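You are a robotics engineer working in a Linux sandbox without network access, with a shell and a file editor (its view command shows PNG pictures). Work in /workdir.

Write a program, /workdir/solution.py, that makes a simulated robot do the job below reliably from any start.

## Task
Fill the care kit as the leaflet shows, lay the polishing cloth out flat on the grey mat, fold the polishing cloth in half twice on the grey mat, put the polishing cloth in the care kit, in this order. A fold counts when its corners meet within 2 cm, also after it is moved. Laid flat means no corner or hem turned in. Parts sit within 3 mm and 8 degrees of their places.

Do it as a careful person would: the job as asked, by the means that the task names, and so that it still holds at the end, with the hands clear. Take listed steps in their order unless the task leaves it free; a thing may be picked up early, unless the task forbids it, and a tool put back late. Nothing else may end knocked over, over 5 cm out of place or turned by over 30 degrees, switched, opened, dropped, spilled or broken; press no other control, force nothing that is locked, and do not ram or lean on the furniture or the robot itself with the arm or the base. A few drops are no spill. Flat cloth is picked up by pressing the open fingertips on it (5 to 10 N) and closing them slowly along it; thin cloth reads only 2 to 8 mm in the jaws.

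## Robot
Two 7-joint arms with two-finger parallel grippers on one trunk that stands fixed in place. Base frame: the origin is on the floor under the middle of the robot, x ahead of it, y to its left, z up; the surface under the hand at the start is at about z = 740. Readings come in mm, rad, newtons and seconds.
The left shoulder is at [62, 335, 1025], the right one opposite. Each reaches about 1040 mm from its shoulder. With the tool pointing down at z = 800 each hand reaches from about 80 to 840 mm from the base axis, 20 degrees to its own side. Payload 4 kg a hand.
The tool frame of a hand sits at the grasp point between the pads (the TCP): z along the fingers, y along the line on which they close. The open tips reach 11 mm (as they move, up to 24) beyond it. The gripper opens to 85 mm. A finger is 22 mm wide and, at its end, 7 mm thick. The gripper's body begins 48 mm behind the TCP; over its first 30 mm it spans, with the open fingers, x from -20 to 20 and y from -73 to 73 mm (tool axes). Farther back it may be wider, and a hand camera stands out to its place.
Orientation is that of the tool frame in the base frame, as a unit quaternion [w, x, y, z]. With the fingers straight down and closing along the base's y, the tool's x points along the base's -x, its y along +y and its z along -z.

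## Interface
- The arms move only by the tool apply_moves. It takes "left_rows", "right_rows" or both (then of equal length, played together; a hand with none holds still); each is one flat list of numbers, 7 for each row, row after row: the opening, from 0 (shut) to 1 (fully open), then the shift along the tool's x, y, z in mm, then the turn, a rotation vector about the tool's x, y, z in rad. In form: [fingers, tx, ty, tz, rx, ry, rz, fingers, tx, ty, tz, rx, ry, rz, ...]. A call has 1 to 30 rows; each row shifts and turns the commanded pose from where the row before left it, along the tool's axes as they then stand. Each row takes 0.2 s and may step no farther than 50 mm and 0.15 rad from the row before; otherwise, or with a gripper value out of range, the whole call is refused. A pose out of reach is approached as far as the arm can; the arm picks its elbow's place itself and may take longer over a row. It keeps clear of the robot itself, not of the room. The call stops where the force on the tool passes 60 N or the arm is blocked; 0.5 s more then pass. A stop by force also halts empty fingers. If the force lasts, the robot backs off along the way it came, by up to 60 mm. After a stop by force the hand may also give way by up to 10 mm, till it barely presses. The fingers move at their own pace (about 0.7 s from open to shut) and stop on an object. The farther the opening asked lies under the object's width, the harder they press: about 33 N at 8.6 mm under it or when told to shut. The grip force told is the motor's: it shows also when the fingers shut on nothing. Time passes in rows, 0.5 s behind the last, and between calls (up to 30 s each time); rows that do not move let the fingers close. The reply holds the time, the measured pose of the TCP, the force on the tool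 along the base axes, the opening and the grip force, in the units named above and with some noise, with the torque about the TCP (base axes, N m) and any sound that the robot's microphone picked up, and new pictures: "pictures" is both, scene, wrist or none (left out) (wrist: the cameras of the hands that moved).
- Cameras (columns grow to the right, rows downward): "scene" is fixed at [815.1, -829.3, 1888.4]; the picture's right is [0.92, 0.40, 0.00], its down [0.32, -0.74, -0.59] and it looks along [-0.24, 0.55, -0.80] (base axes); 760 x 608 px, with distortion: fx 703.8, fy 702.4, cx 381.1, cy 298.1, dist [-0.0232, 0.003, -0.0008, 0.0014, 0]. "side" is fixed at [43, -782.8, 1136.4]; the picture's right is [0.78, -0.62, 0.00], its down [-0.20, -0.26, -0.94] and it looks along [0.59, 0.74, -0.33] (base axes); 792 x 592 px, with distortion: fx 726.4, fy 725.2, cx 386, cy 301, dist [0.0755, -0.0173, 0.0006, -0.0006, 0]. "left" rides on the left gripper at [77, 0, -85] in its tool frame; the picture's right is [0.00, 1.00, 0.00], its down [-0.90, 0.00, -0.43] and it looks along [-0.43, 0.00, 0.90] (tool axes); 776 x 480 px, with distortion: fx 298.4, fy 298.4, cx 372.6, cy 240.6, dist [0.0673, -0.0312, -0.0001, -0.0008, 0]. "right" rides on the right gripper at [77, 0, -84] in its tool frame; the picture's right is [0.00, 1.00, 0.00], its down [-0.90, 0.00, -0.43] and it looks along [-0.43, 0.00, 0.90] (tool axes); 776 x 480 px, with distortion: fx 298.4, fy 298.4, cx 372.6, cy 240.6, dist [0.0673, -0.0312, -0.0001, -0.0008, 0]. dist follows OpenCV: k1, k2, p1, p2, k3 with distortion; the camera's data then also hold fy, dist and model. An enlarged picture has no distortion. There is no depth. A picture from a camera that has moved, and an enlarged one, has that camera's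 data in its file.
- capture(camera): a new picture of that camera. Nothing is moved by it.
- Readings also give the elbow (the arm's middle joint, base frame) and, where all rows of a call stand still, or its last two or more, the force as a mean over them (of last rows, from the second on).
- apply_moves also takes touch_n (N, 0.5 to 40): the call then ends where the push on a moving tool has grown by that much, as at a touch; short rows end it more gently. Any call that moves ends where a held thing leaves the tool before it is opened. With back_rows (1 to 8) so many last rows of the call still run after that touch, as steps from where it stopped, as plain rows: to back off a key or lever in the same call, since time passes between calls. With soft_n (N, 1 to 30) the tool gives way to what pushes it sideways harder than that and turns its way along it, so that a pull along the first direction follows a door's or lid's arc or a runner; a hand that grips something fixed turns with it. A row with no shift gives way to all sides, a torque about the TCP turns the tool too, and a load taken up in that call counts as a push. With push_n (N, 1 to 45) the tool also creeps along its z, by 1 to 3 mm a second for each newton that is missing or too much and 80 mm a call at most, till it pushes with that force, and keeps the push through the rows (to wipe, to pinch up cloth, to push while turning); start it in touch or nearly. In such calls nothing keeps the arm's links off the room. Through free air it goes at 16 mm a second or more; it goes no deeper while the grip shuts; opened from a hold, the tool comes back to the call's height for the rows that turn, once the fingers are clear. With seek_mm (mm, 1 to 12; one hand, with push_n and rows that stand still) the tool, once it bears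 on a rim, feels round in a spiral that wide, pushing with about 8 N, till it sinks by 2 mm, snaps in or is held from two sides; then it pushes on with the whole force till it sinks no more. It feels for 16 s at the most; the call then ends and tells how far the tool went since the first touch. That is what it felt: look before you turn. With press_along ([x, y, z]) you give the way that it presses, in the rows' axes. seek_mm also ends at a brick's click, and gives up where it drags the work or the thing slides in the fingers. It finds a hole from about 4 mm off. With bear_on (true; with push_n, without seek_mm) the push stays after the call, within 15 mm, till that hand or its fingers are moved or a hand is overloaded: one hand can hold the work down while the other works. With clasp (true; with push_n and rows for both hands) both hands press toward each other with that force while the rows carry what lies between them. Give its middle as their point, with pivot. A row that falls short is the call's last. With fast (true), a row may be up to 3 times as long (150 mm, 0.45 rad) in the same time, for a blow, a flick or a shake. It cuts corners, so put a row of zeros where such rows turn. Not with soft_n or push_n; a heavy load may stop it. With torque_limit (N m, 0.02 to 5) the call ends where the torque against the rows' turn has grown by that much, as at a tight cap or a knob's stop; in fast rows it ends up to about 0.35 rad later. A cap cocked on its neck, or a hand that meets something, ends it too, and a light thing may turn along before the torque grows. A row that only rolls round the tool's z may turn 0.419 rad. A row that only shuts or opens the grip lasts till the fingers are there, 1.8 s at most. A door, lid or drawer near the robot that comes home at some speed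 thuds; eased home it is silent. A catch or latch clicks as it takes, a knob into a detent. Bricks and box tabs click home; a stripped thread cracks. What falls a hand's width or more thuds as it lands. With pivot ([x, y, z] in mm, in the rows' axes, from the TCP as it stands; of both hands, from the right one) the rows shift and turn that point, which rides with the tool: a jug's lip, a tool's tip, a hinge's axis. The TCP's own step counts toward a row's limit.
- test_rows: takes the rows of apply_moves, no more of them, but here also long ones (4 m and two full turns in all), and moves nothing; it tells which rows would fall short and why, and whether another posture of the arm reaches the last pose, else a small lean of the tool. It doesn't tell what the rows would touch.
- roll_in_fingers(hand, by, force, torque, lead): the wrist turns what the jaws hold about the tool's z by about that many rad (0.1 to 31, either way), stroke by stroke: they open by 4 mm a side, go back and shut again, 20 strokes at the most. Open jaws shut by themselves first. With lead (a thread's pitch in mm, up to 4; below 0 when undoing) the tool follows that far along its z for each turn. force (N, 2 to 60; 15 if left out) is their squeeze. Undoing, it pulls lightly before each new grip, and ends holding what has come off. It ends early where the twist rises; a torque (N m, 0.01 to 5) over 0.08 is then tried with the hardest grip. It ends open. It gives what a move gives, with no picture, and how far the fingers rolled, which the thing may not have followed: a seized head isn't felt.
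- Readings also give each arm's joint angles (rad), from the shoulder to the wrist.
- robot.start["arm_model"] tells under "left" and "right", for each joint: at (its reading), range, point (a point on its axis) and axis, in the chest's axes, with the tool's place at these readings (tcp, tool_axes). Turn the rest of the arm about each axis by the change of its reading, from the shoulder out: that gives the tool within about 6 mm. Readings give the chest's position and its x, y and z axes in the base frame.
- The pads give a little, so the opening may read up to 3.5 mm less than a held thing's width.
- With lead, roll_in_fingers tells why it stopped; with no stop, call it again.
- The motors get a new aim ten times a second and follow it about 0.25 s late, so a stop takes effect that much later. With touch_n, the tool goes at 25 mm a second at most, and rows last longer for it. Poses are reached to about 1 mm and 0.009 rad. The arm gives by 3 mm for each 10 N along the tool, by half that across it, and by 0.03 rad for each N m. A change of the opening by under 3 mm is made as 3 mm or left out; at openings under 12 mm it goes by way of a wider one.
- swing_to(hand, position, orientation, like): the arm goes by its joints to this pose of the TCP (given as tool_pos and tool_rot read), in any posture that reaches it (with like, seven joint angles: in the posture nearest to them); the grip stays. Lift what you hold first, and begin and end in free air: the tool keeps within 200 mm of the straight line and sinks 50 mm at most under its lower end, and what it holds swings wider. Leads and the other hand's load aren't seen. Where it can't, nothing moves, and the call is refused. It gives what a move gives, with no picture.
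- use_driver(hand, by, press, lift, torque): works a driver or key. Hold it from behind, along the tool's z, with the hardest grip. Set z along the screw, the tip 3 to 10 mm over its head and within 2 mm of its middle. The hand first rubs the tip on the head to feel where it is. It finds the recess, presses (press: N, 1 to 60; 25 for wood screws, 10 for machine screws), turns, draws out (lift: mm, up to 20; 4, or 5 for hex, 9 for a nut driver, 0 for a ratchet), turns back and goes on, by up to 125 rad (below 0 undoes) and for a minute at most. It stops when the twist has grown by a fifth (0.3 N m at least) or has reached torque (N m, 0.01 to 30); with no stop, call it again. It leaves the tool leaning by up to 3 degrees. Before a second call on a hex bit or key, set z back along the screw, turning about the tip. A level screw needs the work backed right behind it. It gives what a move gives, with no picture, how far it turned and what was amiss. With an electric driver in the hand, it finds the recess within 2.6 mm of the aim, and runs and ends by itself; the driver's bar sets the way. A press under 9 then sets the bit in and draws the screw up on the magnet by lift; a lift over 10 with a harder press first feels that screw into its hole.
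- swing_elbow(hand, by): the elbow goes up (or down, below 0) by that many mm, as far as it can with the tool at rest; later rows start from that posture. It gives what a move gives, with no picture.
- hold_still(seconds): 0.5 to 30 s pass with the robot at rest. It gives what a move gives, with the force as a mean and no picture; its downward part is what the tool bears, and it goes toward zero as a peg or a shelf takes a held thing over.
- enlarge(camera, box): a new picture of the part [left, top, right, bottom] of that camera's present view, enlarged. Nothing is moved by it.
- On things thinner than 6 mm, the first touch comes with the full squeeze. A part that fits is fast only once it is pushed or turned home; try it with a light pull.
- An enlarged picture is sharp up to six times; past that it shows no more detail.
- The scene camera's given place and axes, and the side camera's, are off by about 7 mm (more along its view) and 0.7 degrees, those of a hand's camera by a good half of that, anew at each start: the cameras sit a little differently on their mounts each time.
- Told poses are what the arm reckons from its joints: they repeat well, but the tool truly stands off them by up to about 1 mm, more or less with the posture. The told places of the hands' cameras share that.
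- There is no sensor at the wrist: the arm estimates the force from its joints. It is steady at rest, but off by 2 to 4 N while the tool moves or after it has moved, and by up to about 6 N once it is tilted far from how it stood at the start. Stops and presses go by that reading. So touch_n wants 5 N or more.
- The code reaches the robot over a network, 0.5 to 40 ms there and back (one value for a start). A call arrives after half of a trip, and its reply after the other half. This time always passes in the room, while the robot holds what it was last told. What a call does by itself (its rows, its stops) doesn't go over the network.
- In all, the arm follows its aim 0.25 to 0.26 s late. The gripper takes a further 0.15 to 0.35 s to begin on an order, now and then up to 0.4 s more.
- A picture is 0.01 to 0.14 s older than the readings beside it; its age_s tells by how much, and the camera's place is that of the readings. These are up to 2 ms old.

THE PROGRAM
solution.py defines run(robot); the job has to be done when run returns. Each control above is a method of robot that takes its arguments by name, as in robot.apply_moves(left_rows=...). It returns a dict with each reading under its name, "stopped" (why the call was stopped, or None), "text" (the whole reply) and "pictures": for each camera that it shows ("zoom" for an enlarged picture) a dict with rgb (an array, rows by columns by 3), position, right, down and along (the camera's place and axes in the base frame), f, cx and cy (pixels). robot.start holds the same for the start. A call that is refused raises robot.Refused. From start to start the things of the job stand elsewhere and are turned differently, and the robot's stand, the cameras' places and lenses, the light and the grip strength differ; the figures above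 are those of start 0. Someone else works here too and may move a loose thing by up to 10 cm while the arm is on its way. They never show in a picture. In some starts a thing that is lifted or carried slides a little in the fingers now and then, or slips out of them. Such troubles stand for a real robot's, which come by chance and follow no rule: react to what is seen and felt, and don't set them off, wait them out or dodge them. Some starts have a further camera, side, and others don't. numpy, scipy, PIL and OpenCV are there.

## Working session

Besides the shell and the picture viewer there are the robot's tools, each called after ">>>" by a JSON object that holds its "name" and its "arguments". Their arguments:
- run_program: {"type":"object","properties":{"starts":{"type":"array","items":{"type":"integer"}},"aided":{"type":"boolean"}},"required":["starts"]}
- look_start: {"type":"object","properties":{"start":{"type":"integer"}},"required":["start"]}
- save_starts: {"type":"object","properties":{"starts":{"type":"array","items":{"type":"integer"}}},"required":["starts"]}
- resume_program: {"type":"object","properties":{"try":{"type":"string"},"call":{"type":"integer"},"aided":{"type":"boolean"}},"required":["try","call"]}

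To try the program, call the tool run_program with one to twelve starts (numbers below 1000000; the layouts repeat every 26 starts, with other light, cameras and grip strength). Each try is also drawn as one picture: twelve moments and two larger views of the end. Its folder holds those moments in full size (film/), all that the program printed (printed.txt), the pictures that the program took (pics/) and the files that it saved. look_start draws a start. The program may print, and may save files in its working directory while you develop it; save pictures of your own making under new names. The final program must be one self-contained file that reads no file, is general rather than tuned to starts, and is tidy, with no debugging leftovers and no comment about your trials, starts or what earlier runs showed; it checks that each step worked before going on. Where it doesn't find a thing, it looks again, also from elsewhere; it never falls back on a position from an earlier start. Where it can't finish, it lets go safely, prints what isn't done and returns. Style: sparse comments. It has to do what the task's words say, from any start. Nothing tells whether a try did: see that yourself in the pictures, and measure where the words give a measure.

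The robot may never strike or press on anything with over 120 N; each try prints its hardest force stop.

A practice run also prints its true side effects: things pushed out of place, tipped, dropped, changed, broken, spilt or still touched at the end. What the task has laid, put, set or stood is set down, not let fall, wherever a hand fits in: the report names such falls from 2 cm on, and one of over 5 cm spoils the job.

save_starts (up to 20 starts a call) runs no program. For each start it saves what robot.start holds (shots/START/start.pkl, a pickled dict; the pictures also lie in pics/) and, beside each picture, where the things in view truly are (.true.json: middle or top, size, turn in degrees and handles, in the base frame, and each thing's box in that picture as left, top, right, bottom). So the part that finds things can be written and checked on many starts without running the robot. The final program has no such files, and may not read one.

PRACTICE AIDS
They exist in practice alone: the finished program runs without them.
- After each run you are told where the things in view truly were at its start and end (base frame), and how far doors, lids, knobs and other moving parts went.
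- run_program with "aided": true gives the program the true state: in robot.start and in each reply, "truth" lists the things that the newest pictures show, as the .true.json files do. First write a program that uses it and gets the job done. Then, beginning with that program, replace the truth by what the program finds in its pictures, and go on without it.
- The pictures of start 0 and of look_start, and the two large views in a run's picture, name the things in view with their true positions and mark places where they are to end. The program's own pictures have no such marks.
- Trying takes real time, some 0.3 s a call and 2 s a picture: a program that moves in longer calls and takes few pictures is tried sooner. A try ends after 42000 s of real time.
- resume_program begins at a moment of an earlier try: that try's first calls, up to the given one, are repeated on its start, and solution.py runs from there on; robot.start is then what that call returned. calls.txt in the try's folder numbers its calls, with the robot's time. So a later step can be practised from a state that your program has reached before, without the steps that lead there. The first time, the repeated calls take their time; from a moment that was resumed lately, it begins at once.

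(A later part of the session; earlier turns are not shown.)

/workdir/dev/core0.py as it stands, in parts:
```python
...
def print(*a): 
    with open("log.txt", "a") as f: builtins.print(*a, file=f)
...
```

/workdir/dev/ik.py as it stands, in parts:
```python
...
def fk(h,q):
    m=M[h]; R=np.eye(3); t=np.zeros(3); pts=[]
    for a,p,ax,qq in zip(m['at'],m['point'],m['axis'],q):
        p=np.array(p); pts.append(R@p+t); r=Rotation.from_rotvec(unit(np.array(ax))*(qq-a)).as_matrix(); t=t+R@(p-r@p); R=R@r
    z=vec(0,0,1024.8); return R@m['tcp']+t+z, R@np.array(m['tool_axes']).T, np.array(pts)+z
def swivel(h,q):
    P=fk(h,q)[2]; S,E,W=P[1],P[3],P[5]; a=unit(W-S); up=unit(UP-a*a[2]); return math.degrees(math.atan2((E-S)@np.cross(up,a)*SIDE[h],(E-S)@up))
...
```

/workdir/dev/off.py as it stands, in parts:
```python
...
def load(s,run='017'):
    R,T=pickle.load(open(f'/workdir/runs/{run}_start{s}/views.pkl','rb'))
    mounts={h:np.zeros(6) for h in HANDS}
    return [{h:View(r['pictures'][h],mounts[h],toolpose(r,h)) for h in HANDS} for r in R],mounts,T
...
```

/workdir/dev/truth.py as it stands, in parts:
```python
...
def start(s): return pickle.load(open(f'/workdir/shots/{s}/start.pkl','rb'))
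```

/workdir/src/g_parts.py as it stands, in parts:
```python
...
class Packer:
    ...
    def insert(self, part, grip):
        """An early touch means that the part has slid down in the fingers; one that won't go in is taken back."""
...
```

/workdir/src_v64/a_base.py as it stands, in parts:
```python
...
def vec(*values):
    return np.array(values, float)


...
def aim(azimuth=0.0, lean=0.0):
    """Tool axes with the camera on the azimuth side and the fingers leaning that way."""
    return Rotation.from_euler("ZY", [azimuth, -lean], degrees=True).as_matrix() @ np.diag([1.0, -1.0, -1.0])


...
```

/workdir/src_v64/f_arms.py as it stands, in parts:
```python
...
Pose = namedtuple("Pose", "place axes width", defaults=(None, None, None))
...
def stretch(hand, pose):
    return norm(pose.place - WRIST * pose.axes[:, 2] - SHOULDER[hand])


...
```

View /workdir/view/f509.png

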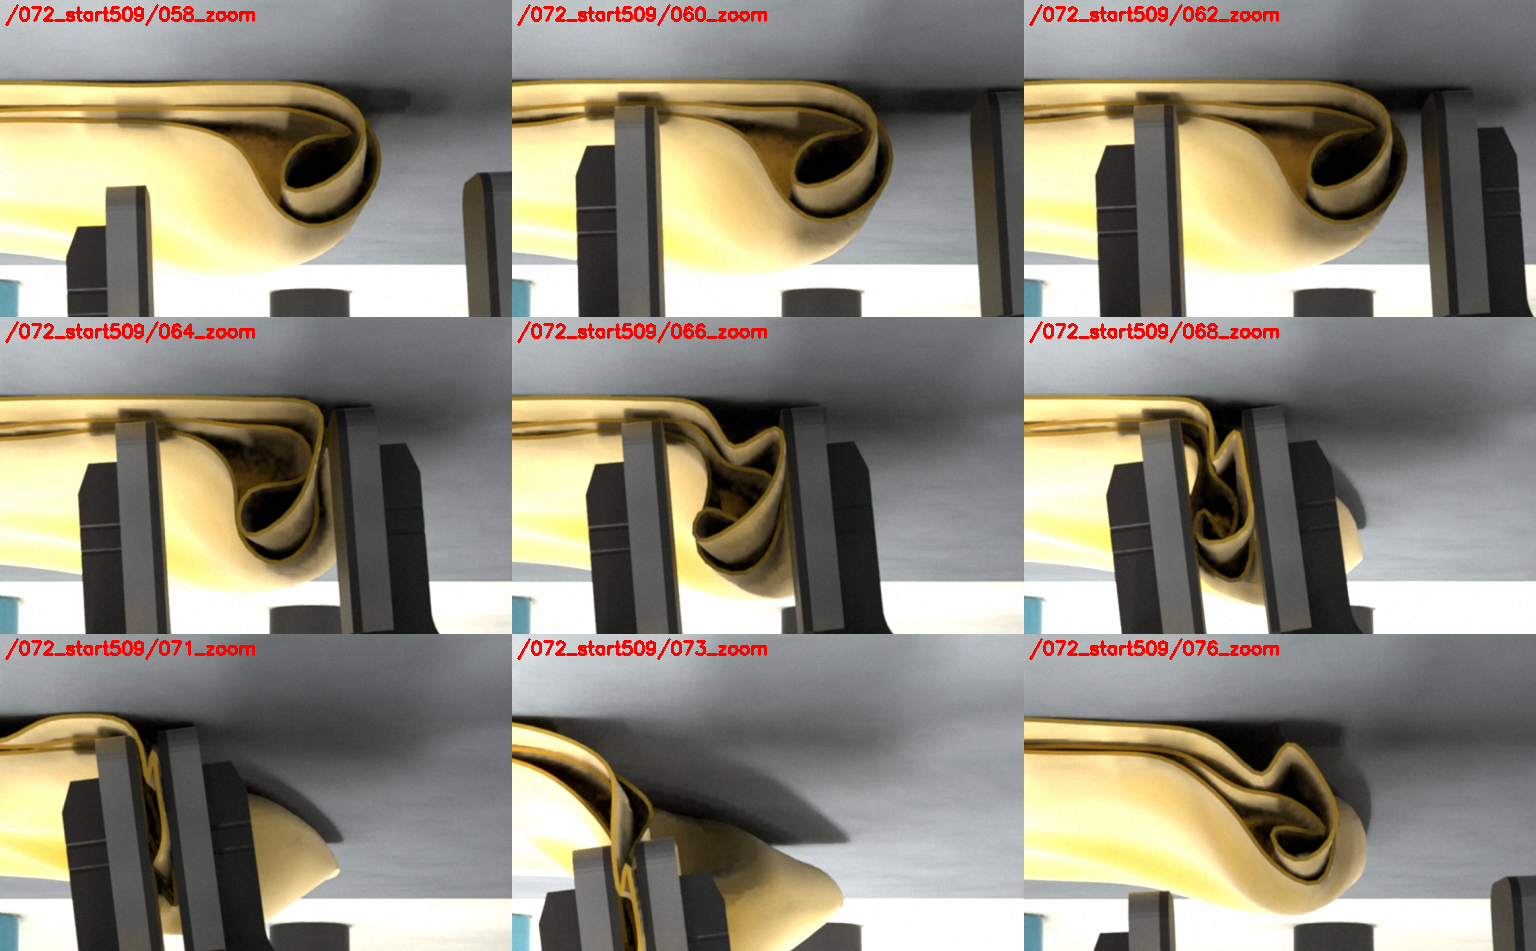

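View /workdir/view/f510.png

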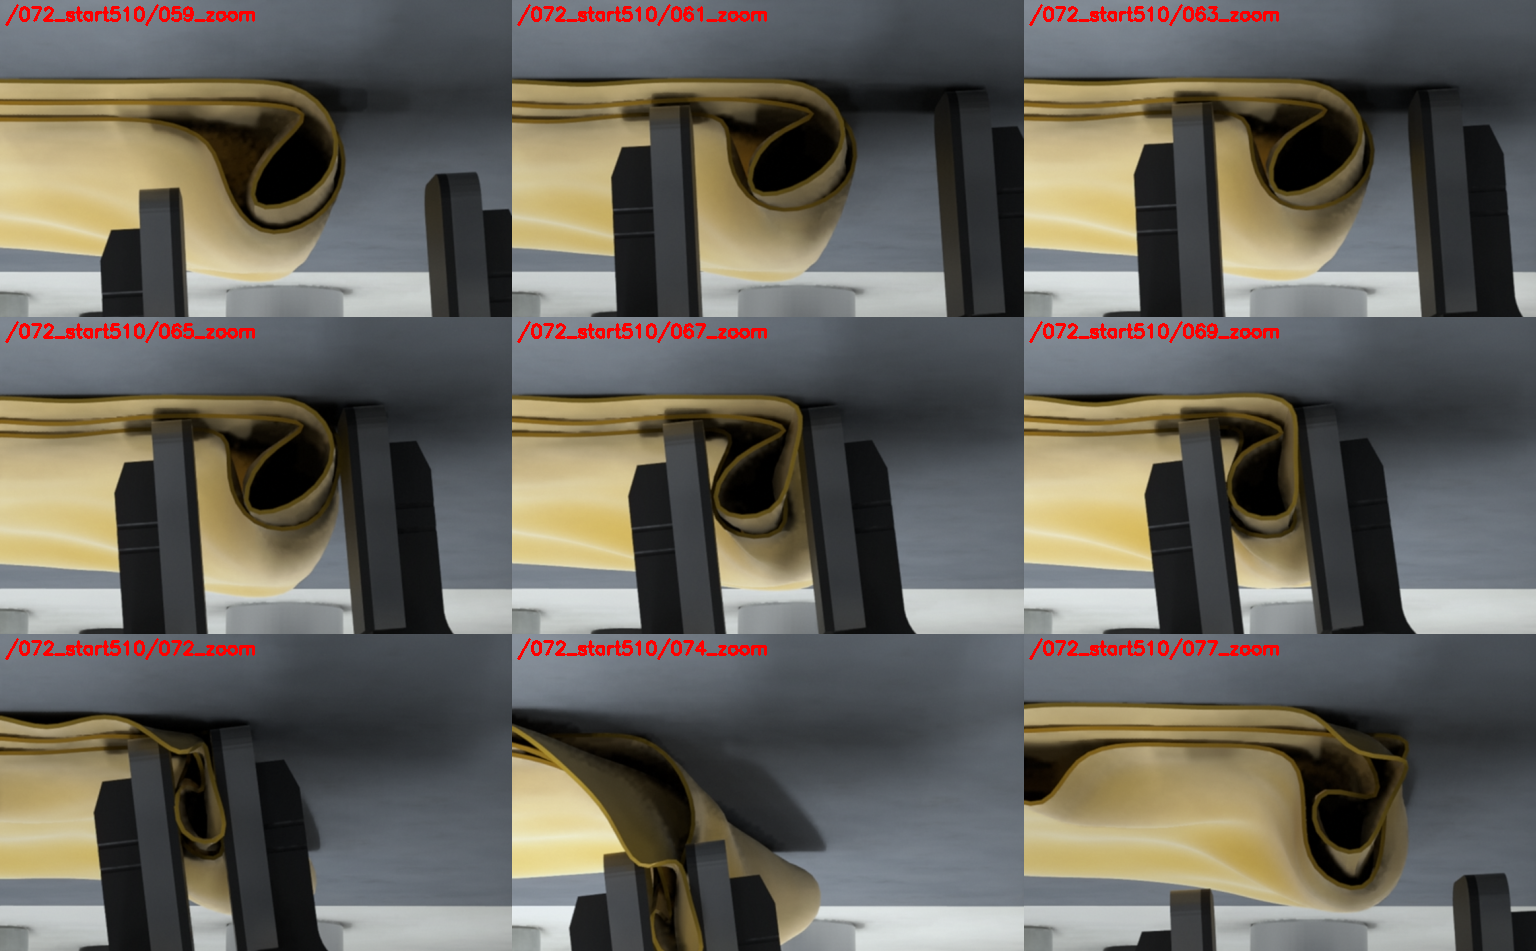

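```bash
cd /workdir; export OMP_NUM_THREADS=1; python dev/st.py 050 052 063 071 | tail -70; python - <<'E'
import pickle,glob
s=pickle.load(open(sorted(glob.glob('shots/*/start.pkl'))[0],'rb'))
for j in s['arm_model']['right']['joints'] if 'joints' in s['arm_model']['right'] else s['arm_model']['right']: print(j)
E
cat runs/072_start516/log.txt; cat dev/t8.py | head -60; sed -n 1,40p src/c_site.py
```

```text
050_start364 f2[ 2.0/44 3.2/13]  34 (-15,-10)( 18, -3)( -4, -8) | st[ 3.6/16 4.0/16]  31 ( -7, -8)( 22,  4)( -5,-12)
050_start366 f2[   2.6/6 4.5/6]  12 (  5,  0)(  8,  5)(  1, -5) | st[ 3.8/12 3.5/38]  14 (  1, -2)(  9,  8)(  3, -5)
050_start371 f2[  3.9/5 3.2/33]  12 (  0,-12)( -3, -8)( -3,-12) | st[  5.3/5 8.1/19]  22 (-13,-18)(-10, -7)(-10,-20)
050_start372 f2[ 1.8/31 3.5/12]  11 ( -6, -3)(  5,  0)(  2, -1) | st[ 3.5/38 6.6/22]  26 ( 16, -9)( 26, -4)(  2, -3)
050_start379 f2[  1.7/35 3.3/5]  34 (-17,-18)( 16,-10)( -4,-14) | st[ 6.9/13 3.6/36]  45 ( 23,  4)( 23, 39)( 19, 12)
050_start383 f2[  2.2/27 4.4/4]  23 (-20, -8)(-15, -5)(  3, -4) | st[  5.5/4 7.0/13]  22 (-10,-10)( 10, -1)(  3,  0)
050_start386 f2[ 2.4/13 3.7/11]  17 (-14, -1)( -1,  6)(  3, -1) | st[ 7.1/19 3.7/32]  36 ( 22,  7)( 31, 18)( 11, -4)
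052_start390 f2[  7.2/14 5.2/5]  17 ( 15,  3)(  6,  3)(  0, -5) | st[   5.2/4 6.0/8]  23 ( 22,  7)( 14,  9)(  4, -3)
052_start391 f2[  4.8/7 2.9/41]  25 ( 24,  6)( 13,  9)(  1,  0) | st[ 7.0/13 6.7/19]  19 ( 15,  6)(  8,  8)( -2, -2)
052_start392 f2[  2.0/26 4.1/3]  11 ( 10, -5)(  2, -2)(  3,-10) | st[ 7.1/13 4.4/26]  15 (  3,-10)( -2, -5)( -4,-14)
052_start393 f2[  3.9/12 3.9/9]  19 ( 17, -2)( 15,  4)( -2, -5) | st[ 3.1/12 3.1/40]  25 ( -2,-10)( -4, -6)(-19,-17)
052_start395 f2[  3.1/4 2.8/41]  21 ( 11, 13)(  6, 11)(  0, -5) | st[  5.3/8 4.8/11]  18 (  9,  9)(  7,  9)(  1, -7)
052_start397 f2[   3.6/6 3.6/6]  23 ( 18,  6)( 22,  6)(  1, -3) | st[ 7.2/19 6.1/16]  18 ( -1, -9)( 13,  3)(  2, -2)
052_start404 f2[ 2.0/42 2.4/42]  21 ( 14, -3)( 13, -1)( -4,-13) | st[ 6.8/19 3.3/42]  24 ( 11, -2)( 12, -1)( -8,-15)
052_start409 f2[   4.0/3 5.0/5]  14 ( 11,  1)(  4,  4)(  0, -8) | st[  3.3/28 5.0/5]  28 (-13,-22)(-20,-18)(-19,-21)
063_start442 f2[  7.9/17 5.0/6]  15 ( 10, 11)(  4, 10)(  3, -1) | st[   5.6/8 4.3/8]  27 (-18,-14)(-17,-11)(-14,-23)
063_start443 f2[  4.0/6 2.6/42]  15 (  6, -1)( -9, -1)(  0, -4) | st[ 2.6/36 6.9/17]  30 (-21,-18)(-26,-14)(-18,-22)
063_start445 f2[  1.9/37 4.8/9]   8 (  7, -3)(  5,  2)(  3, -5) | st[  4.3/5 7.9/19]  28 (-16,-20)(-12,-12)(-16,-23)
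063_start446 f2[  7.3/24 4.1/5]  12 ( 12,  1)(  6,  2)(  2, -4) | st[ 3.5/11 5.9/17]  17 (  2,-15)( -5,-16)( -1,-16)
063_start449 f2[   3.2/4 6.4/7]  11 (  5,  6)(  1,  8)( -1, -3) | st[ 8.5/15 8.1/10]  10 ( -9, -4)( -4,  5)( -4, -5)
063_start454 f2[   6.0/6 4.4/4]  14 ( 14,  2)(  6,  2)(  6, -3) | st[  3.6/22 6.0/6]   9 (  2,  2)(  4,  7)(  5, -2)
063_start456 f2[  3.5/28 4.9/4]  12 ( -3, -3)(-10, -2)(  1, -6) | st[  3.5/28 4.9/8]  14 (-11, -5)(-12, -1)( -2,-11)
063_start460 f2[  2.3/44 4.4/6]  12 ( -3,  0)( -8,  2)(  1, -6) | st[   5.2/6 5.2/6]  15 (-12, -6)(-11, -1)( -1,-12)
063_start467 f2[   3.9/5 4.8/7]  14 ( 11,  0)( -3, -1)(  2, -9) | st[ 3.1/31 5.9/14]  13 (  7,  2)( -2,  1)(  2,-10)
071_start497 f2[ 2.3/32 7.2/16]  12 (-10, -1)(-12, -1)( -1, -6) | st[ 3.6/10 3.6/31]  23 (-22, -7)(-17,  0)(-12,-16)
071_start498 f2[  1.9/17 7.6/6] 210 (-185, 65)(-11,-23)( -1,-37)
071_start499 f2[  2.0/28 4.9/4]  12 ( -2, -2)(  2,  3)( -1, -9) | st[ 7.9/15 3.6/29]  20 (-12,-11)( -1, -5)( -9,-18)
071_start500 f2[  1.6/39 3.1/8]  13 ( -7, -4)(-10, -2)(  1, -8) | st[ 6.8/31 6.5/40]  18 (-17, -6)(-13, -4)( -2,-11)
071_start501 f2[ 1.9/26 3.1/26]  20 ( 11,  1)( 16,  2)( -2, -7) | st[ 6.8/13 7.2/12]  30 (-19,-17)( -5,-13)(-19,-23)
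071_start502 f2[  4.1/4 7.6/14] 201 (-173, 86)(-12,-35)(-32,-51)
071_start503 f2[ 2.0/40 2.9/41]  16 (  7, 11)( 11,  2)(  6, -5) | st[ 4.0/14 7.6/19]  22 ( -1,  7)(  4, -5)( -5,-15)
071_start504 f2[ 1.6/42 2.9/42]  33 (-20,-11)(-33, -5)( -3,-11) | st[  4.8/8 7.6/18]  53 (  0,-52)( -2,-32)( 26,-46)
071_start505 f2[ 1.5/26 7.3/12] 110 (-109,-14)(-14,-28)(-15,-41)
071_start506 f2[  8.5/12 4.8/4]  13 (-10, -8)( -1, -4)(  1, -9) | st[  7.5/10 5.1/6]  16 (-11,-12)( -2,-10)(  0,-12)
071_start507 f2[ 3.2/24 3.2/24]  13 (  3,  8)( -3,  8)(  2, -4) | st[ 7.9/14 7.6/13]  15 ( -4, -2)( -3,  5)(  0,-10)
fold2 mean [ 2.6 -0.8  2.2  1.4  0.5 -6.1] sd [11.8  6.8 11.1  5.   2.5  3.5]
stow change mean [-8.2 -7.  -3.4 -4.2 -5.5 -6.2] sd [13.9  7.9 12.7  8.   7.4  6.5]
at
range
point
axis
slides
tcp
tool_axes
cal [666, -12, 0] [665.0, -10.0, 740.0] {'left': array([-1.2,  0. , -2.5,  1.1, -1.4,  1.7]), 'right': array([-0.8, -2.7, -0.4,  1.8,  2. ,  0.1])}
end [46, 2.4, 2, 4]
  [6] see A=0.415 L=[341, 54, 299, 140] tips=[79, 120, 83, 93, 96] T [[516, 57], [458, -13], [721, -75], [754, 164]] open=0.44 top=771 max=345
[6] t=32.2 flatten
  [8] see A=0.483 L=[343, 54, 290, 166] tips=[78, 115, 92, 89, 96] T [[515, 55], [465, -8], [727, -96], [753, 185]] open=0.52 top=768 max=347
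    slant 0 {'left': 62.30573897732782, 'right': 86.18684374145181} l=85.2/0 r=85.2/0 [[515, 55, 741], [465, -8, 746], [727, -96, 741], [753, 185, 742]]
[8] t=39.4 spread
   pinch 38 l=6.5/24 r=2.4/8
    hung l=6.5/23 r=2.0/8 [[378, 114, 804], [380, -160, 813], [409, -100, 1041], [419, 73, 1042]]
    half 1.5 3.2 l=6.5/23 r=2.4/8 [[368, 118, 805], [351, -153, 811], [409, -106, 1041], [418, 76, 1042]]
  [17] see A=0.934 L=[291, 290, 292, 292] tips=[87, 97, 89, 96] T [[517, 142], [509, -152], [804, -159], [811, 135]] open=0.97 top=747 max=417
[17] t=61.7 tug
  [19] see A=0.944 L=[296, 295, 297, 293] tips=[92, 94, 89, 90] T [[510, 145], [504, -156], [804, -159], [807, 136]] open=0.99 top=746 max=423
[19] t=67.9 fold_once
   pinch 42 l=2.4/7 r=2.4/4
  [26] see A=0.484 L=[300, 145, 300, 145] tips=[91, 95, 95, 92] T [[520, -106], [519, -106], [803, -2], [799, -2]] open=0.51 top=751 max=302
    above l=58.5/0 r=85.2/0 [-0.4, -1.2, 0.5] [[0, 0, 0], [0, 0, 0], [0, 0, 0], [0, 0, 0]]
    pressed l=58.8/1 r=85.2/0 [0.0, 0.4, 5.2] [[0, 0, 0], [0, 0, 0], [0, 0, 0], [0, 0, 0]]
    w 46 l=46.4/2 r=85.2/0 [-5.2, -1.4, 5.6] [[0, -1, 0], [-2, -2, -1], [-2, -7, -1], [0, 0, 0]]
    w 33 l=32.0/3 r=85.2/0 [-5.0, -0.8, 4.7] [[9, 1, 1], [10, 2, 0], [-2, -9, -1], [0, 0, 0]]
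    w 21 l=20.4/3 r=85.2/0 [-5.1, -1.5, 8.2] [[21, 6, 2], [21, 7, 1], [-2, -9, -1], [0, 0, 0]]
    w 13 l=10.9/2 r=85.2/0 [-5.1, 0.7, 6.7] [[30, 9, 1], [30, 9, 1], [-3, -10, 0], [0, 0, 0]]
    shut l=3.6/5 r=85.2/0 [-4.4, -1.0, 6.0] [[40, 14, 1], [40, 13, 2], [-3, -10, 0], [0, 0, 0]]
    lift l=3.2/4 r=85.2/0 [-2.6, -0.5, 0.1] [[46, 17, 21], [46, 17, 22], [-3, -10, 0], [0, 0, 0]]
    opened l=58.5/0 r=85.2/0 [0.2, -0.7, -0.6] [[35, 11, 0], [25, 8, -2], [-3, -10, 0], [0, 0, 0]]
# dry run with made-up outlines: catches plain bugs and reach trouble
import sys,os; sys.path.insert(0,'/workdir/dev')
from fake import Fake
from truth import start
import inspect
os.makedirs('/tmp/start0',exist_ok=True); os.chdir('/tmp/start0'); open('log.txt','w')
exec(''.join(open('/workdir/src/'+f).read() for f in sorted(os.listdir('/workdir/src')) if f[0]<'i'))
SHAPE=[None]
def cloth_mask(views,chart):
    fr,hx,hy=SHAPE[0]; x,y=np.moveaxis(fr.local(chart.points),-1,0); return np.uint8((abs(x)<hx)&(abs(y)<hy))
class F(Fake):
    def apply_moves(s,**k):
        for h in HANDS:
            rows=k.get(h+'_rows')
            if not rows: continue
            p=np.array(s.r[h+'_tool_pos']); q=s.r[h+'_tool_rot']; A=Rotation.from_quat([*q[1:],q[0]]); L=[]
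            for w in np.reshape(rows,(-1,7)):
                p=p+A.apply(w[1:4]); A=A*Rotation.from_rotvec(w[4:]); L.append(stretch(h,Pose(p,A.as_matrix())))
            if max(L)>712 or min(L)<280: print('   reach',h,int(min(L)),int(max(L)),[f.function for f in inspect.stack()[2:5]])
        k.pop('pictures',None); return Fake.apply_moves(s,**k)
Arms.look=lambda self,*legs,free=True,**o:(self.go(*legs,**o),{h:None for h in HANDS})[1]
Arms.ease=lambda self:None
track_kit=lambda v,k,e:k
def rec(f,mx,my):
    look=f.look; shapes=[(Frame(mx-70,my,0),60,130),(Frame(mx-70,my+60,0),40,190),(Frame(mx-70,my+110,0),40,200),(Frame(mx-130,my,45),150,150)]
    def fake(*a,**k):
        if shapes: SHAPE[0]=shapes.pop(0)
        return look(*a,**k)
    SHAPE[0]=(Frame(*f.kit.at(-160)[:2],0),74,74); c=look(); f.look=fake
    try: f.shake_out(c)
    except Trouble as e: print('   rec',repr(e),len(shapes))
    f.look=look
Arms.holds=lambda s,h:True
for mx in (565,615,665,715):
  for my in (-60,-10,40,90):
    print(mx,my); rb=F(start(0)); arms=Arms(rb); mat=Frame(mx,my,0); kit=Frame(mx+92,my-322,0); f=Folder(arms,mat,kit)
    for h in HANDS: arms.swing(h,Pose(vec(520,SIDE[h]*230,1000),aim(0,28)))
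    SHAPE[0]=(Frame(mx,my,0),135,140); cloth=f.look(); f.flatten(cloth); f.look(); f.tug(cloth,1); f.look(); f.tug(cloth,-1); [f.brush(cloth,k) for k in range(4)]; rec(f,mx,my)
    for sg in (1,-1):
        Outline.breadth=lambda s,t,sg=sg: 70-np.sign(t.place[1]-s.centre[1])*sg
        SHAPE[0]=(Frame(mx,my,0),135,140); f.slants=[0,0]; f.smooth=lambda c:c; f.flatten(f.look())
        SHAPE[0]=(Frame(mx-60,my+30,f.slants[-1]),140,140); c=f.look(); t=f.best_edge(c,-f.slants[-1]); print('   next',sg,t and int(bearing(t['left'].place-t['right'].place)-90))
        if t: f.flatten(c)
    SHAPE[0]=(Frame(mx,my,0),148,148); cloth=f.look()
    az=np.interp(mx,(565,615),(11,20)); e=vec(mx-np.interp(mx,(565,615),(30,43))-8,np.clip(70,my-5,my+120),0)+heading(az-90)*70
    SHAPE[0]=(Frame(*e[:2],az),150,74); strip=f.fold_once(cloth); ok=f.reached(2,strip)
    SHAPE[0]=(Frame(min(680,mx+60)-75,-10,0),74,74); sq=f.fold_twice(strip); ok2=f.reached(3,sq)
    SHAPE[0]=(Frame(*kit.at(-160)[:2],0),74,74); r=f.stow(sq); print('  t',rb.r['t'],ok,ok2,f.reached(4,r))
# ---------------------------------------------------------------- mat, kit, calibration

MAT_HALF = 200.0
INSERT_TOP, INSERT_HALF = TABLE + 20, (38.0, 108.0)
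KIT_FLOOR, KIT_RIM = TABLE + 5, TABLE + 26
SOCKETS = np.array([[0, 81.5, 14.5], [0, 25.7, 22.5], [0, -34.0, 16.5], [0, -83.8, 9.5]])   # x, y, radius


class Frame(namedtuple("Frame", "x y yaw")):
    """A level frame on the table."""

    def at(self, x=0.0, y=0.0, z=TABLE):
        return vec(self.x, self.y, z) + heading(self.yaw) * x + heading(self.yaw + 90) * y

    def local(self, points):
        d = points - vec(self.x, self.y, 0)
        return np.stack([d @ heading(self.yaw), d @ heading(self.yaw + 90)], -1)


def find_mat(views):
    """The grey square: the place where all sides step up to the brighter table."""
    best, n = (0, None), 100
    for yaw in range(-20, 21, 2):
        chart = Chart(vec(640, 0, TABLE), (480, 560), MAT_HALF * 2 / n, yaw)
        score = 0
        for view in views:
            tone = np.log(view.sample(view.rgb.max(2), chart.points) + 10)
            clear = cv2.erode(view.sample(view.clear, chart.points), np.ones((5, 5))) > 0.99
            for axis in (0, 1):
                step = (np.roll(tone, -2, axis) - np.roll(tone, 2, axis)) * clear
                down, up = (ndimage.uniform_filter1d(1.0 * ((s > 0.18) & (s < 0.8)), n - 6, 1 - axis) for s in (-step, step))
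                score += np.roll(down, n // 2, axis) + np.roll(up, -n // 2, axis) * (0.4, 1)[axis]
        score = ndimage.gaussian_filter(score, 2.5)
        score = score[n // 2:-n // 2, n // 2:-n // 2] / len(views)
        if score.max() > best[0]:
            row, col = peak(score)
            best = score.max(), Frame(*chart.place(row + n // 2, col + n // 2)[:2], yaw)
    return best[1] if best[0] > 0.7 else None
```

```bash
cd /workdir; export OMP_NUM_THREADS=1; python - <<'E'
import pickle,glob
s=pickle.load(open(sorted(glob.glob('shots/*/start.pkl'))[0],'rb'))
for k,v in s['arm_model']['right'].items(): print(k,v)
E
ls dev; grep -l "arm_model" dev/*.py; cat dev/fake.py; cat runs/072_start516/calls.txt | sed -n 20,30p | cut -c1-150
```

```text
at [-0.16301, 0.56357, -0.79692, 1.44758, 0.40631, 1.29992, 2.47907]
range [[-3.05433, 3.05433], [-2.19911, 2.19911], [-3.05433, 3.05433], [0.03491, 2.53073], [-3.05433, 3.05433], [-2.04204, 2.04204], [-3.05433, 3.05433]]
point [[60.0, -330.0, -128.4], [59.1, -335.3, 0.0], [169.0, -359.8, 177.8], [276.8, -373.1, 358.1], [431.8, -244.1, 305.0], [512.1, -181.0, 276.7], [512.0, -180.6, 109.3]]
axis [[0.0, 0.0, 1.0], [0.1623, 0.9867, 0.0], [-0.5271, 0.0867, -0.8453], [-0.4831, 0.7878, 0.3821], [-0.7586, -0.5945, 0.2666], [-0.6166, 0.7873, 0.0012], [0.0, -0.0015, 1.0]]
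slides [False, False, False, False, False, False, False]
tcp [512.0, -180.4, -32.8]
tool_axes [[-1.0, -0.0019, 0.0], [-0.0019, 1.0, 0.0015], [0.0, 0.0015, -1.0]]
cases.py
core0.py
crop.py
cz.py
e1.py
e2.py
e3.py
e4.py
e5.py
e6.py
e7.py
e8.py
f1.py
fake.py
final.sh
folds.py
ik.py
last.sh
lg.sh
mk.sh
mkr.sh
mont.py
off.py
p1.py
p2.py
p3.py
p4.py
p5.py
p6.py
pv.py
rel.py
show.sh
spy.py
sq.py
st.py
t1.py
t10.py
t11.py
t12.py
t13.py
t14.py
t15.py
t16.py
t17.py
t18.py
t2.py
t3.py
t4.py
t5.py
t6.py
t7.py
t8.py
t9.py
top.py
truth.py
tv.py
undef.py
v0.py
v1.py
v2.py
w0.py
w1.py
w2.py
w3.py
w4.py
w5.py
wc.py
x1.py
x2.py
x3.py
x4.py
x5.py
x6.py
x7.py
x8.py
x9.py
y1.py
y2.py
z1.py
z2.py
z3.py
zz.sh
dev/ik.py
"""Kinematic stand-in for the robot, to catch plain bugs before a run."""
import sys,os,pickle,numpy as np
from scipy.spatial.transform import Rotation as R
sys.path.insert(0,'/workdir/dev')
class Fake:
    class Refused(Exception): pass
    def __init__(s,start):
        s.start=start; s.r=dict(start); s.rows=0; s.calls=0; s.script=[]
    def apply_moves(s,left_rows=None,right_rows=None,**k):
        r=dict(s.r); s.calls+=1
        if left_rows and right_rows: assert len(left_rows)==len(right_rows)
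        for h,rows in(('left',left_rows),('right',right_rows)):
            if not rows: continue
            rows=np.array(rows).reshape(-1,7); assert 1<=len(rows)<=30 and np.isfinite(rows).all(); n=len(rows)
            p=np.array(r[h+'_tool_pos']); q=r[h+'_tool_rot']; A=R.from_quat([*q[1:],q[0]])
            for w in rows:
                assert np.linalg.norm(w[1:4])<=50 and np.linalg.norm(w[4:])<=.15
                p=p+A.apply(w[1:4]); A=A*R.from_rotvec(w[4:])
            q=A.as_quat(); r[h+'_tool_pos']=p.tolist(); r[h+'_tool_rot']=[q[3],*q[:3]]; r[h+'_grip_width']=max(2.4,w[0]*85)
        r['t']=round(r['t']+n*.2+.5,1); r['stopped']=None; r['text']=''; r['pictures']={}
        if k.get('pictures'): r['pictures']=s.script.pop(0) if s.script else s.last
        if r['pictures']: s.last=r['pictures']
        s.r=r; return r
    def swing_to(s,hand,position,orientation,like):
        r=dict(s.r); r[hand+'_tool_pos']=position; r[hand+'_tool_rot']=orientation; r['text']=''; r['pictures']={}; s.r=r; return r
20 71.1 s apply_moves
21 81.5 s apply_moves
22 84.0 s apply_moves
23 87.8 s apply_moves
24 90.5 s apply_moves
25 93.2 s apply_moves
26 100.6 s swing_to
27 103.6 s apply_moves
28 108.3 s apply_moves
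29 108.4 s enlarge
30 109.7 s apply_moves
```

```bash
cd /workdir; cat dev/ik.py; python - <<'E'
import pickle,glob
for f in sorted(glob.glob('/workdir/runs/072_start516/r0*.pkl')):
    r,t=pickle.load(open(f,'rb')); print(f[-8:], r['right_tool_pos'], r['right_joint angles'], r['left_joint angles'])
E
```

```text
exec(''.join(open(f'/workdir/src/{f}').read() for f in ('a_base.py','b_view.py','c_site.py','f_arms.py')))
import pickle
M=pickle.load(open('/workdir/shots/0/start.pkl','rb'))['arm_model']
def fk(h,q):
    m=M[h]; R=np.eye(3); t=np.zeros(3); pts=[]
    for a,p,ax,qq in zip(m['at'],m['point'],m['axis'],q):
        p=np.array(p); pts.append(R@p+t); r=Rotation.from_rotvec(unit(np.array(ax))*(qq-a)).as_matrix(); t=t+R@(p-r@p); R=R@r
    z=vec(0,0,1024.8); return R@m['tcp']+t+z, R@np.array(m['tool_axes']).T, np.array(pts)+z
def swivel(h,q):
    P=fk(h,q)[2]; S,E,W=P[1],P[3],P[5]; a=unit(W-S); up=unit(UP-a*a[2]); return math.degrees(math.atan2((E-S)@np.cross(up,a)*SIDE[h],(E-S)@up))
def ik(h,place,axes,like):
    def res(q):
        p,A,_=fk(h,q); return np.concatenate([p-place,300*Rotation.from_matrix(A.T@axes).as_rotvec(),0.5*(q-like)])
    return least_squares(res,like).x
if __name__=='__main__':
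    np.set_printoptions(precision=1,suppress=True)
    like=vec(-0.3,0.45,-0.8,1.8,0.6,0.9,-0.9)
    for h in HANDS:
        for p,l in [((500,SIDE[h]*230,1070),32)]+[((mx-120,my+SIDE[h]*110,1000),25) for mx in (565,715) for my in (-60,90)]:
            q=ik(h,vec(*p),aim(0,l),like); print(h,p,q,int(swivel(h,q)))
r000.pkl [497.0, -219.1, 978.2] [-0.363, 0.59, -0.993, 1.56, 0.51, 1.271, 2.435] [-0.148, 0.372, -0.476, 1.574, 0.178, 1.237, 2.784]
r003.pkl [520.3, -230.0, 1069.8] [-0.59, 0.187, -1.038, 1.791, 0.466, 0.848, -0.644] [-0.572, 0.182, -1.019, 1.792, 0.464, 0.846, -0.648]
r004.pkl [640.0, -289.8, 889.8] [0.108, 0.742, -0.316, 1.431, 0.761, 1.051, -1.794] [0.386, 0.654, -0.443, 1.342, 0.707, 1.37, -2.016]
r005.pkl [639.7, -349.8, 890.1] [-0.84, 1.114, -1.319, 1.44, 0.82, 1.042, 0.635] [-0.801, 0.948, -1.3, 1.81, 0.846, 0.794, 0.314]
r006.pkl [545.3, -126.2, 1000.6] [0.37, 0.342, -0.178, 1.677, 0.349, 0.817, -0.73] [-0.014, 0.494, -0.845, 1.623, 0.754, 0.995, -1.087]
r008.pkl [544.9, -126.6, 1000.7] [0.372, 0.342, -0.175, 1.676, 0.342, 0.82, -0.721] [-0.009, 0.49, -0.834, 1.621, 0.747, 0.991, -1.077]
r017.pkl [543.9, -126.2, 999.9] [0.389, 0.339, -0.154, 1.682, 0.335, 0.813, -0.719] [-0.016, 0.489, -0.836, 1.625, 0.738, 0.984, -1.066]
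r019.pkl [544.4, -126.0, 1000.6] [0.393, 0.34, -0.147, 1.676, 0.325, 0.819, -0.709] [-0.007, 0.487, -0.831, 1.625, 0.742, 0.986, -1.072]
r025.pkl [544.1, -126.0, 999.1] [0.471, 0.337, -0.044, 1.681, 0.276, 0.806, -0.67] [1.347, 0.62, 1.312, 1.674, 2.491, -0.956, -3.058]
r028.pkl [583.8, -223.6, 814.4] [-0.298, 1.154, -0.168, 1.15, -0.656, 1.445, -0.768] [0.361, 1.173, -0.909, 1.15, 0.934, 1.168, -0.009]
```

```bash
cd /workdir; export OMP_NUM_THREADS=1; cat > dev/t19.py <<'E'
import sys; sys.path.insert(0,'dev')
from ik import *
np.set_printoptions(precision=2,suppress=True)
def ik2(h,place,axes,like,sw=10):
    def res(q):
        p,A,_=fk(h,q); return np.concatenate([p-place,300*Rotation.from_matrix(A.T@axes).as_rotvec(),[0.3*(swivel(h,q)-sw)],0.05*(q-like)])
    return least_squares(res,like).x
for x0,y0,yaw,x1,y1 in ((390,-40,11,625,-135),(430,-60,20,675,-85),(430,-30,20,675,15),(530,-60,20,675,-85)):
  for sw in (0,30):
    q=vec(0.47,0.337,-0.044,1.68,0.276,0.8,-0.67); print(x0,y0,sw)
    seq=[(545,-126,260,0,22,0),(x0,y0-40,120,yaw+45,35,-45),(x0,y0,20,yaw+90,45,-90),(x1-255,y1,75,90,60,-50),(x1-150,y1,112,90,78,0),(x1-68,y1,60,90,60,50),(x1-30,y1,15,90,45,90)]
    for x,y,z,az,lean,roll in seq:
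        A=aim(az,lean)@Rotation.from_euler('z',roll,degrees=True).as_matrix()
        q=ik2('right',vec(x,y,740+z),A,q,sw); print('   ',(x,y,z,az,lean,roll),q,int(stretch('right',Pose(vec(x,y,740+z),A))),A[:,0])
E
python dev/t19.py
```

```text
390 -40 0
    (545, -126, 260, 0, 22, 0) [ 0.52  0.33  0.02  1.68  0.24  0.8  -0.64] 497 [0.93 0.   0.37]
    (390, -80, 120, 56, 35, -45) [ 0.44  0.39  0.03  2.45  0.96 -0.4   0.33] 267 [-0.26  0.88  0.41]
    (390, -40, 20, 101, 45, -90) [ 0.21  0.89  0.02  2.08  1.72 -0.82  1.34] 381 [-0.98 -0.19  0.  ]
    (370, -135, 75, 90, 60, -50) [-0.21  0.91  0.03  2.28  1.78 -1.06  0.92] 320 [-0.77  0.32  0.56]
    (475, -135, 112, 90, 78, 0) [-0.24  1.07  0.02  1.88  1.85 -1.43 -0.18] 439 [-0.    0.21  0.98]
    (557, -135, 60, 90, 60, 50) [-0.14  1.04  0.02  1.64  1.93 -1.18 -1.36] 504 [0.77 0.32 0.56]
    (595, -135, 15, 90, 45, 90) [-0.03  1.04  0.02  1.52  2.09 -0.97 -2.29] 535 [ 1. -0.  0.]
390 -40 30
    (545, -126, 260, 0, 22, 0) [-0.16  0.53 -1.01  1.66  0.84  1.03 -1.12] 497 [0.93 0.   0.37]
    (390, -80, 120, 56, 35, -45) [-0.28  0.61 -0.96  2.43 -0.67 -0.3   2.03] 267 [-0.26  0.88  0.41]
    (390, -40, 20, 101, 45, -90) [-0.22  1.02 -0.6   2.07  2.16 -0.34  1.02] 381 [-0.98 -0.19  0.  ]
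    (370, -135, 75, 90, 60, -50) [-0.66  1.03 -0.58  2.26  2.01 -0.56  0.7 ] 320 [-0.77  0.32  0.56]
    (475, -135, 112, 90, 78, 0) [-0.62  1.18 -0.53  1.86  2.16 -1.   -0.39] 439 [-0.    0.21  0.98]
    (557, -135, 60, 90, 60, 50) [-0.48  1.14 -0.56  1.63  2.39 -0.82 -1.64] 504 [0.77 0.32 0.56]
    (595, -135, 15, 90, 45, 90) [-0.36  1.14 -0.56  1.5   2.7  -0.69 -2.7 ] 535 [ 1. -0.  0.]
430 -60 0
    (545, -126, 260, 0, 22, 0) [ 0.52  0.33  0.02  1.68  0.24  0.8  -0.64] 497 [0.93 0.   0.37]
    (430, -100, 120, 65, 35, -45) [ 0.25  0.45  0.03  2.3   1.55 -0.48  0.05] 314 [-0.4   0.82  0.41]
    (430, -60, 20, 110, 45, -90) [ 0.16  0.94  0.02  1.85  2.06 -0.93  1.13] 450 [-0.94 -0.34  0.  ]
    (420, -85, 75, 90, 60, -50) [-0.05  0.91  0.02  2.14  1.68 -1.07  0.77] 362 [-0.77  0.32  0.56]
    (525, -85, 112, 90, 78, 0) [-0.11  1.1   0.02  1.74  1.74 -1.42 -0.3 ] 478 [-0.    0.21  0.98]
    (607, -85, 60, 90, 60, 50) [-0.03  1.1   0.02  1.46  1.9  -1.18 -1.51] 549 [0.77 0.32 0.56]
    (645, -85, 15, 90, 45, 90) [ 0.05  1.11  0.02  1.3   2.11 -1.   -2.48] 586 [ 1. -0.  0.]
430 -60 30
    (545, -126, 260, 0, 22, 0) [-0.16  0.53 -1.01  1.66  0.84  1.03 -1.12] 497 [0.93 0.   0.37]
    (430, -100, 120, 65, 35, -45) [-0.42  0.65 -0.9   2.28  1.63  0.04  0.04] 314 [-0.4   0.82  0.41]
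    (430, -60, 20, 110, 45, -90) [-0.24  1.05 -0.59  1.83  2.66 -0.59  0.65] 450 [-0.94 -0.34  0.  ]
    (420, -85, 75, 90, 60, -50) [-0.48  1.04 -0.59  2.12  1.93 -0.58  0.62] 362 [-0.77  0.32  0.56]
    (525, -85, 112, 90, 78, 0) [-0.46  1.2  -0.53  1.73  2.07 -1.   -0.46] 478 [-0.    0.21  0.98]
    (607, -85, 60, 90, 60, 50) [-0.34  1.19 -0.55  1.45  2.38 -0.84 -1.76] 549 [0.77 0.32 0.56]
    (645, -85, 15, 90, 45, 90) [-0.22  1.2  -0.54  1.29  2.73 -0.76 -2.82] 586 [ 1. -0.  0.]
430 -30 0
    (545, -126, 260, 0, 22, 0) [ 0.52  0.33  0.02  1.68  0.24  0.8  -0.64] 497 [0.93 0.   0.37]
    (430, -70, 120, 65, 35, -45) [ 0.34  0.46  0.03  2.27  1.49 -0.44  0.02] 323 [-0.4   0.82  0.41]
    (430, -30, 20, 110, 45, -90) [ 0.22  0.94  0.02  1.83  2.02 -0.91  1.1 ] 456 [-0.94 -0.34  0.  ]
    (420, 15, 75, 90, 60, -50) [ 0.23  0.91  0.02  2.12  1.43 -1.05  0.74] 371 [-0.77  0.32  0.56]
    (525, 15, 112, 90, 78, 0) [ 0.1   1.1   0.02  1.75  1.54 -1.36 -0.31] 477 [-0.    0.21  0.98]
    (607, 15, 60, 90, 60, 50) [ 0.15  1.1   0.02  1.44  1.77 -1.08 -1.56] 555 [0.77 0.32 0.56]
    (645, 15, 15, 90, 45, 90) [ 0.22  1.14  0.02  1.24  2.05 -0.92 -2.59] 599 [ 1. -0.  0.]
430 -30 30
    (545, -126, 260, 0, 22, 0) [-0.16  0.53 -1.01  1.66  0.84  1.03 -1.12] 497 [0.93 0.   0.37]
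    (430, -70, 120, 65, 35, -45) [-0.32  0.66 -0.89  2.25  1.92  0.08 -0.33] 323 [-0.4   0.82  0.41]
    (430, -30, 20, 110, 45, -90) [-0.17  1.06 -0.59  1.81  5.76  0.56 -2.51] 456 [-0.94 -0.34  0.  ]
    (420, 15, 75, 90, 60, -50) [-0.21  1.04 -0.59  2.1   4.65  0.54 -2.32] 371 [-0.77  0.32  0.56]
    (525, 15, 112, 90, 78, 0) [-0.25  1.2  -0.53  1.73  4.98  0.91 -3.5 ] 477 [-0.    0.21  0.98]
    (607, 15, 60, 90, 60, 50) [-0.15  1.19 -0.54  1.43  5.39  0.73 -4.91] 555 [0.77 0.32 0.56]
    (645, 15, 15, 90, 45, 90) [-0.04  1.22 -0.54  1.23  5.84  0.68 -6.07] 599 [ 1. -0.  0.]
530 -60 0
    (545, -126, 260, 0, 22, 0) [ 0.52  0.33  0.02  1.68  0.24  0.8  -0.64] 497 [0.93 0.   0.37]
    (530, -100, 120, 65, 35, -45) [ 0.19  0.58  0.02  1.99 -1.23  0.54  2.83] 409 [-0.4   0.82  0.41]
    (530, -60, 20, 110, 45, -90) [ 0.13  1.05  0.02  1.47 -0.92  1.08  4.02] 549 [-0.94 -0.34  0.  ]
    (420, -85, 75, 90, 60, -50) [-0.05  0.91  0.02  2.14 -1.46  1.07  3.91] 362 [-0.77  0.32  0.56]
    (525, -85, 112, 90, 78, 0) [-0.11  1.1   0.02  1.74 -1.4   1.42  2.84] 478 [-0.    0.21  0.98]
    (607, -85, 60, 90, 60, 50) [-0.03  1.1   0.02  1.46 -1.24  1.18  1.63] 549 [0.77 0.32 0.56]
    (645, -85, 15, 90, 45, 90) [ 0.05  1.11  0.02  1.31 -1.03  1.    0.67] 586 [ 1. -0.  0.]
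530 -60 30
    (545, -126, 260, 0, 22, 0) [-0.16  0.53 -1.01  1.66  0.84  1.03 -1.12] 497 [0.93 0.   0.37]
    (530, -100, 120, 65, 35, -45) [-0.36  0.74 -0.79  1.97  3.21 -0.21 -1.47] 409 [-0.4   0.82  0.41]
    (530, -60, 20, 110, 45, -90) [-0.19  1.15 -0.56  1.45 -0.34  0.84  3.63] 549 [-0.94 -0.34  0.  ]
    (420, -85, 75, 90, 60, -50) [-0.48  1.04 -0.59  2.13 -1.22  0.58  3.76] 362 [-0.77  0.32  0.56]
    (525, -85, 112, 90, 78, 0) [-0.46  1.2  -0.53  1.73 -1.07  1.    2.68] 478 [-0.    0.21  0.98]
    (607, -85, 60, 90, 60, 50) [-0.34  1.19 -0.54  1.45 -0.76  0.84  1.38] 549 [0.77 0.32 0.56]
    (645, -85, 15, 90, 45, 90) [-0.22  1.2  -0.54  1.29 -0.42  0.76  0.32] 586 [ 1. -0.  0.]
```

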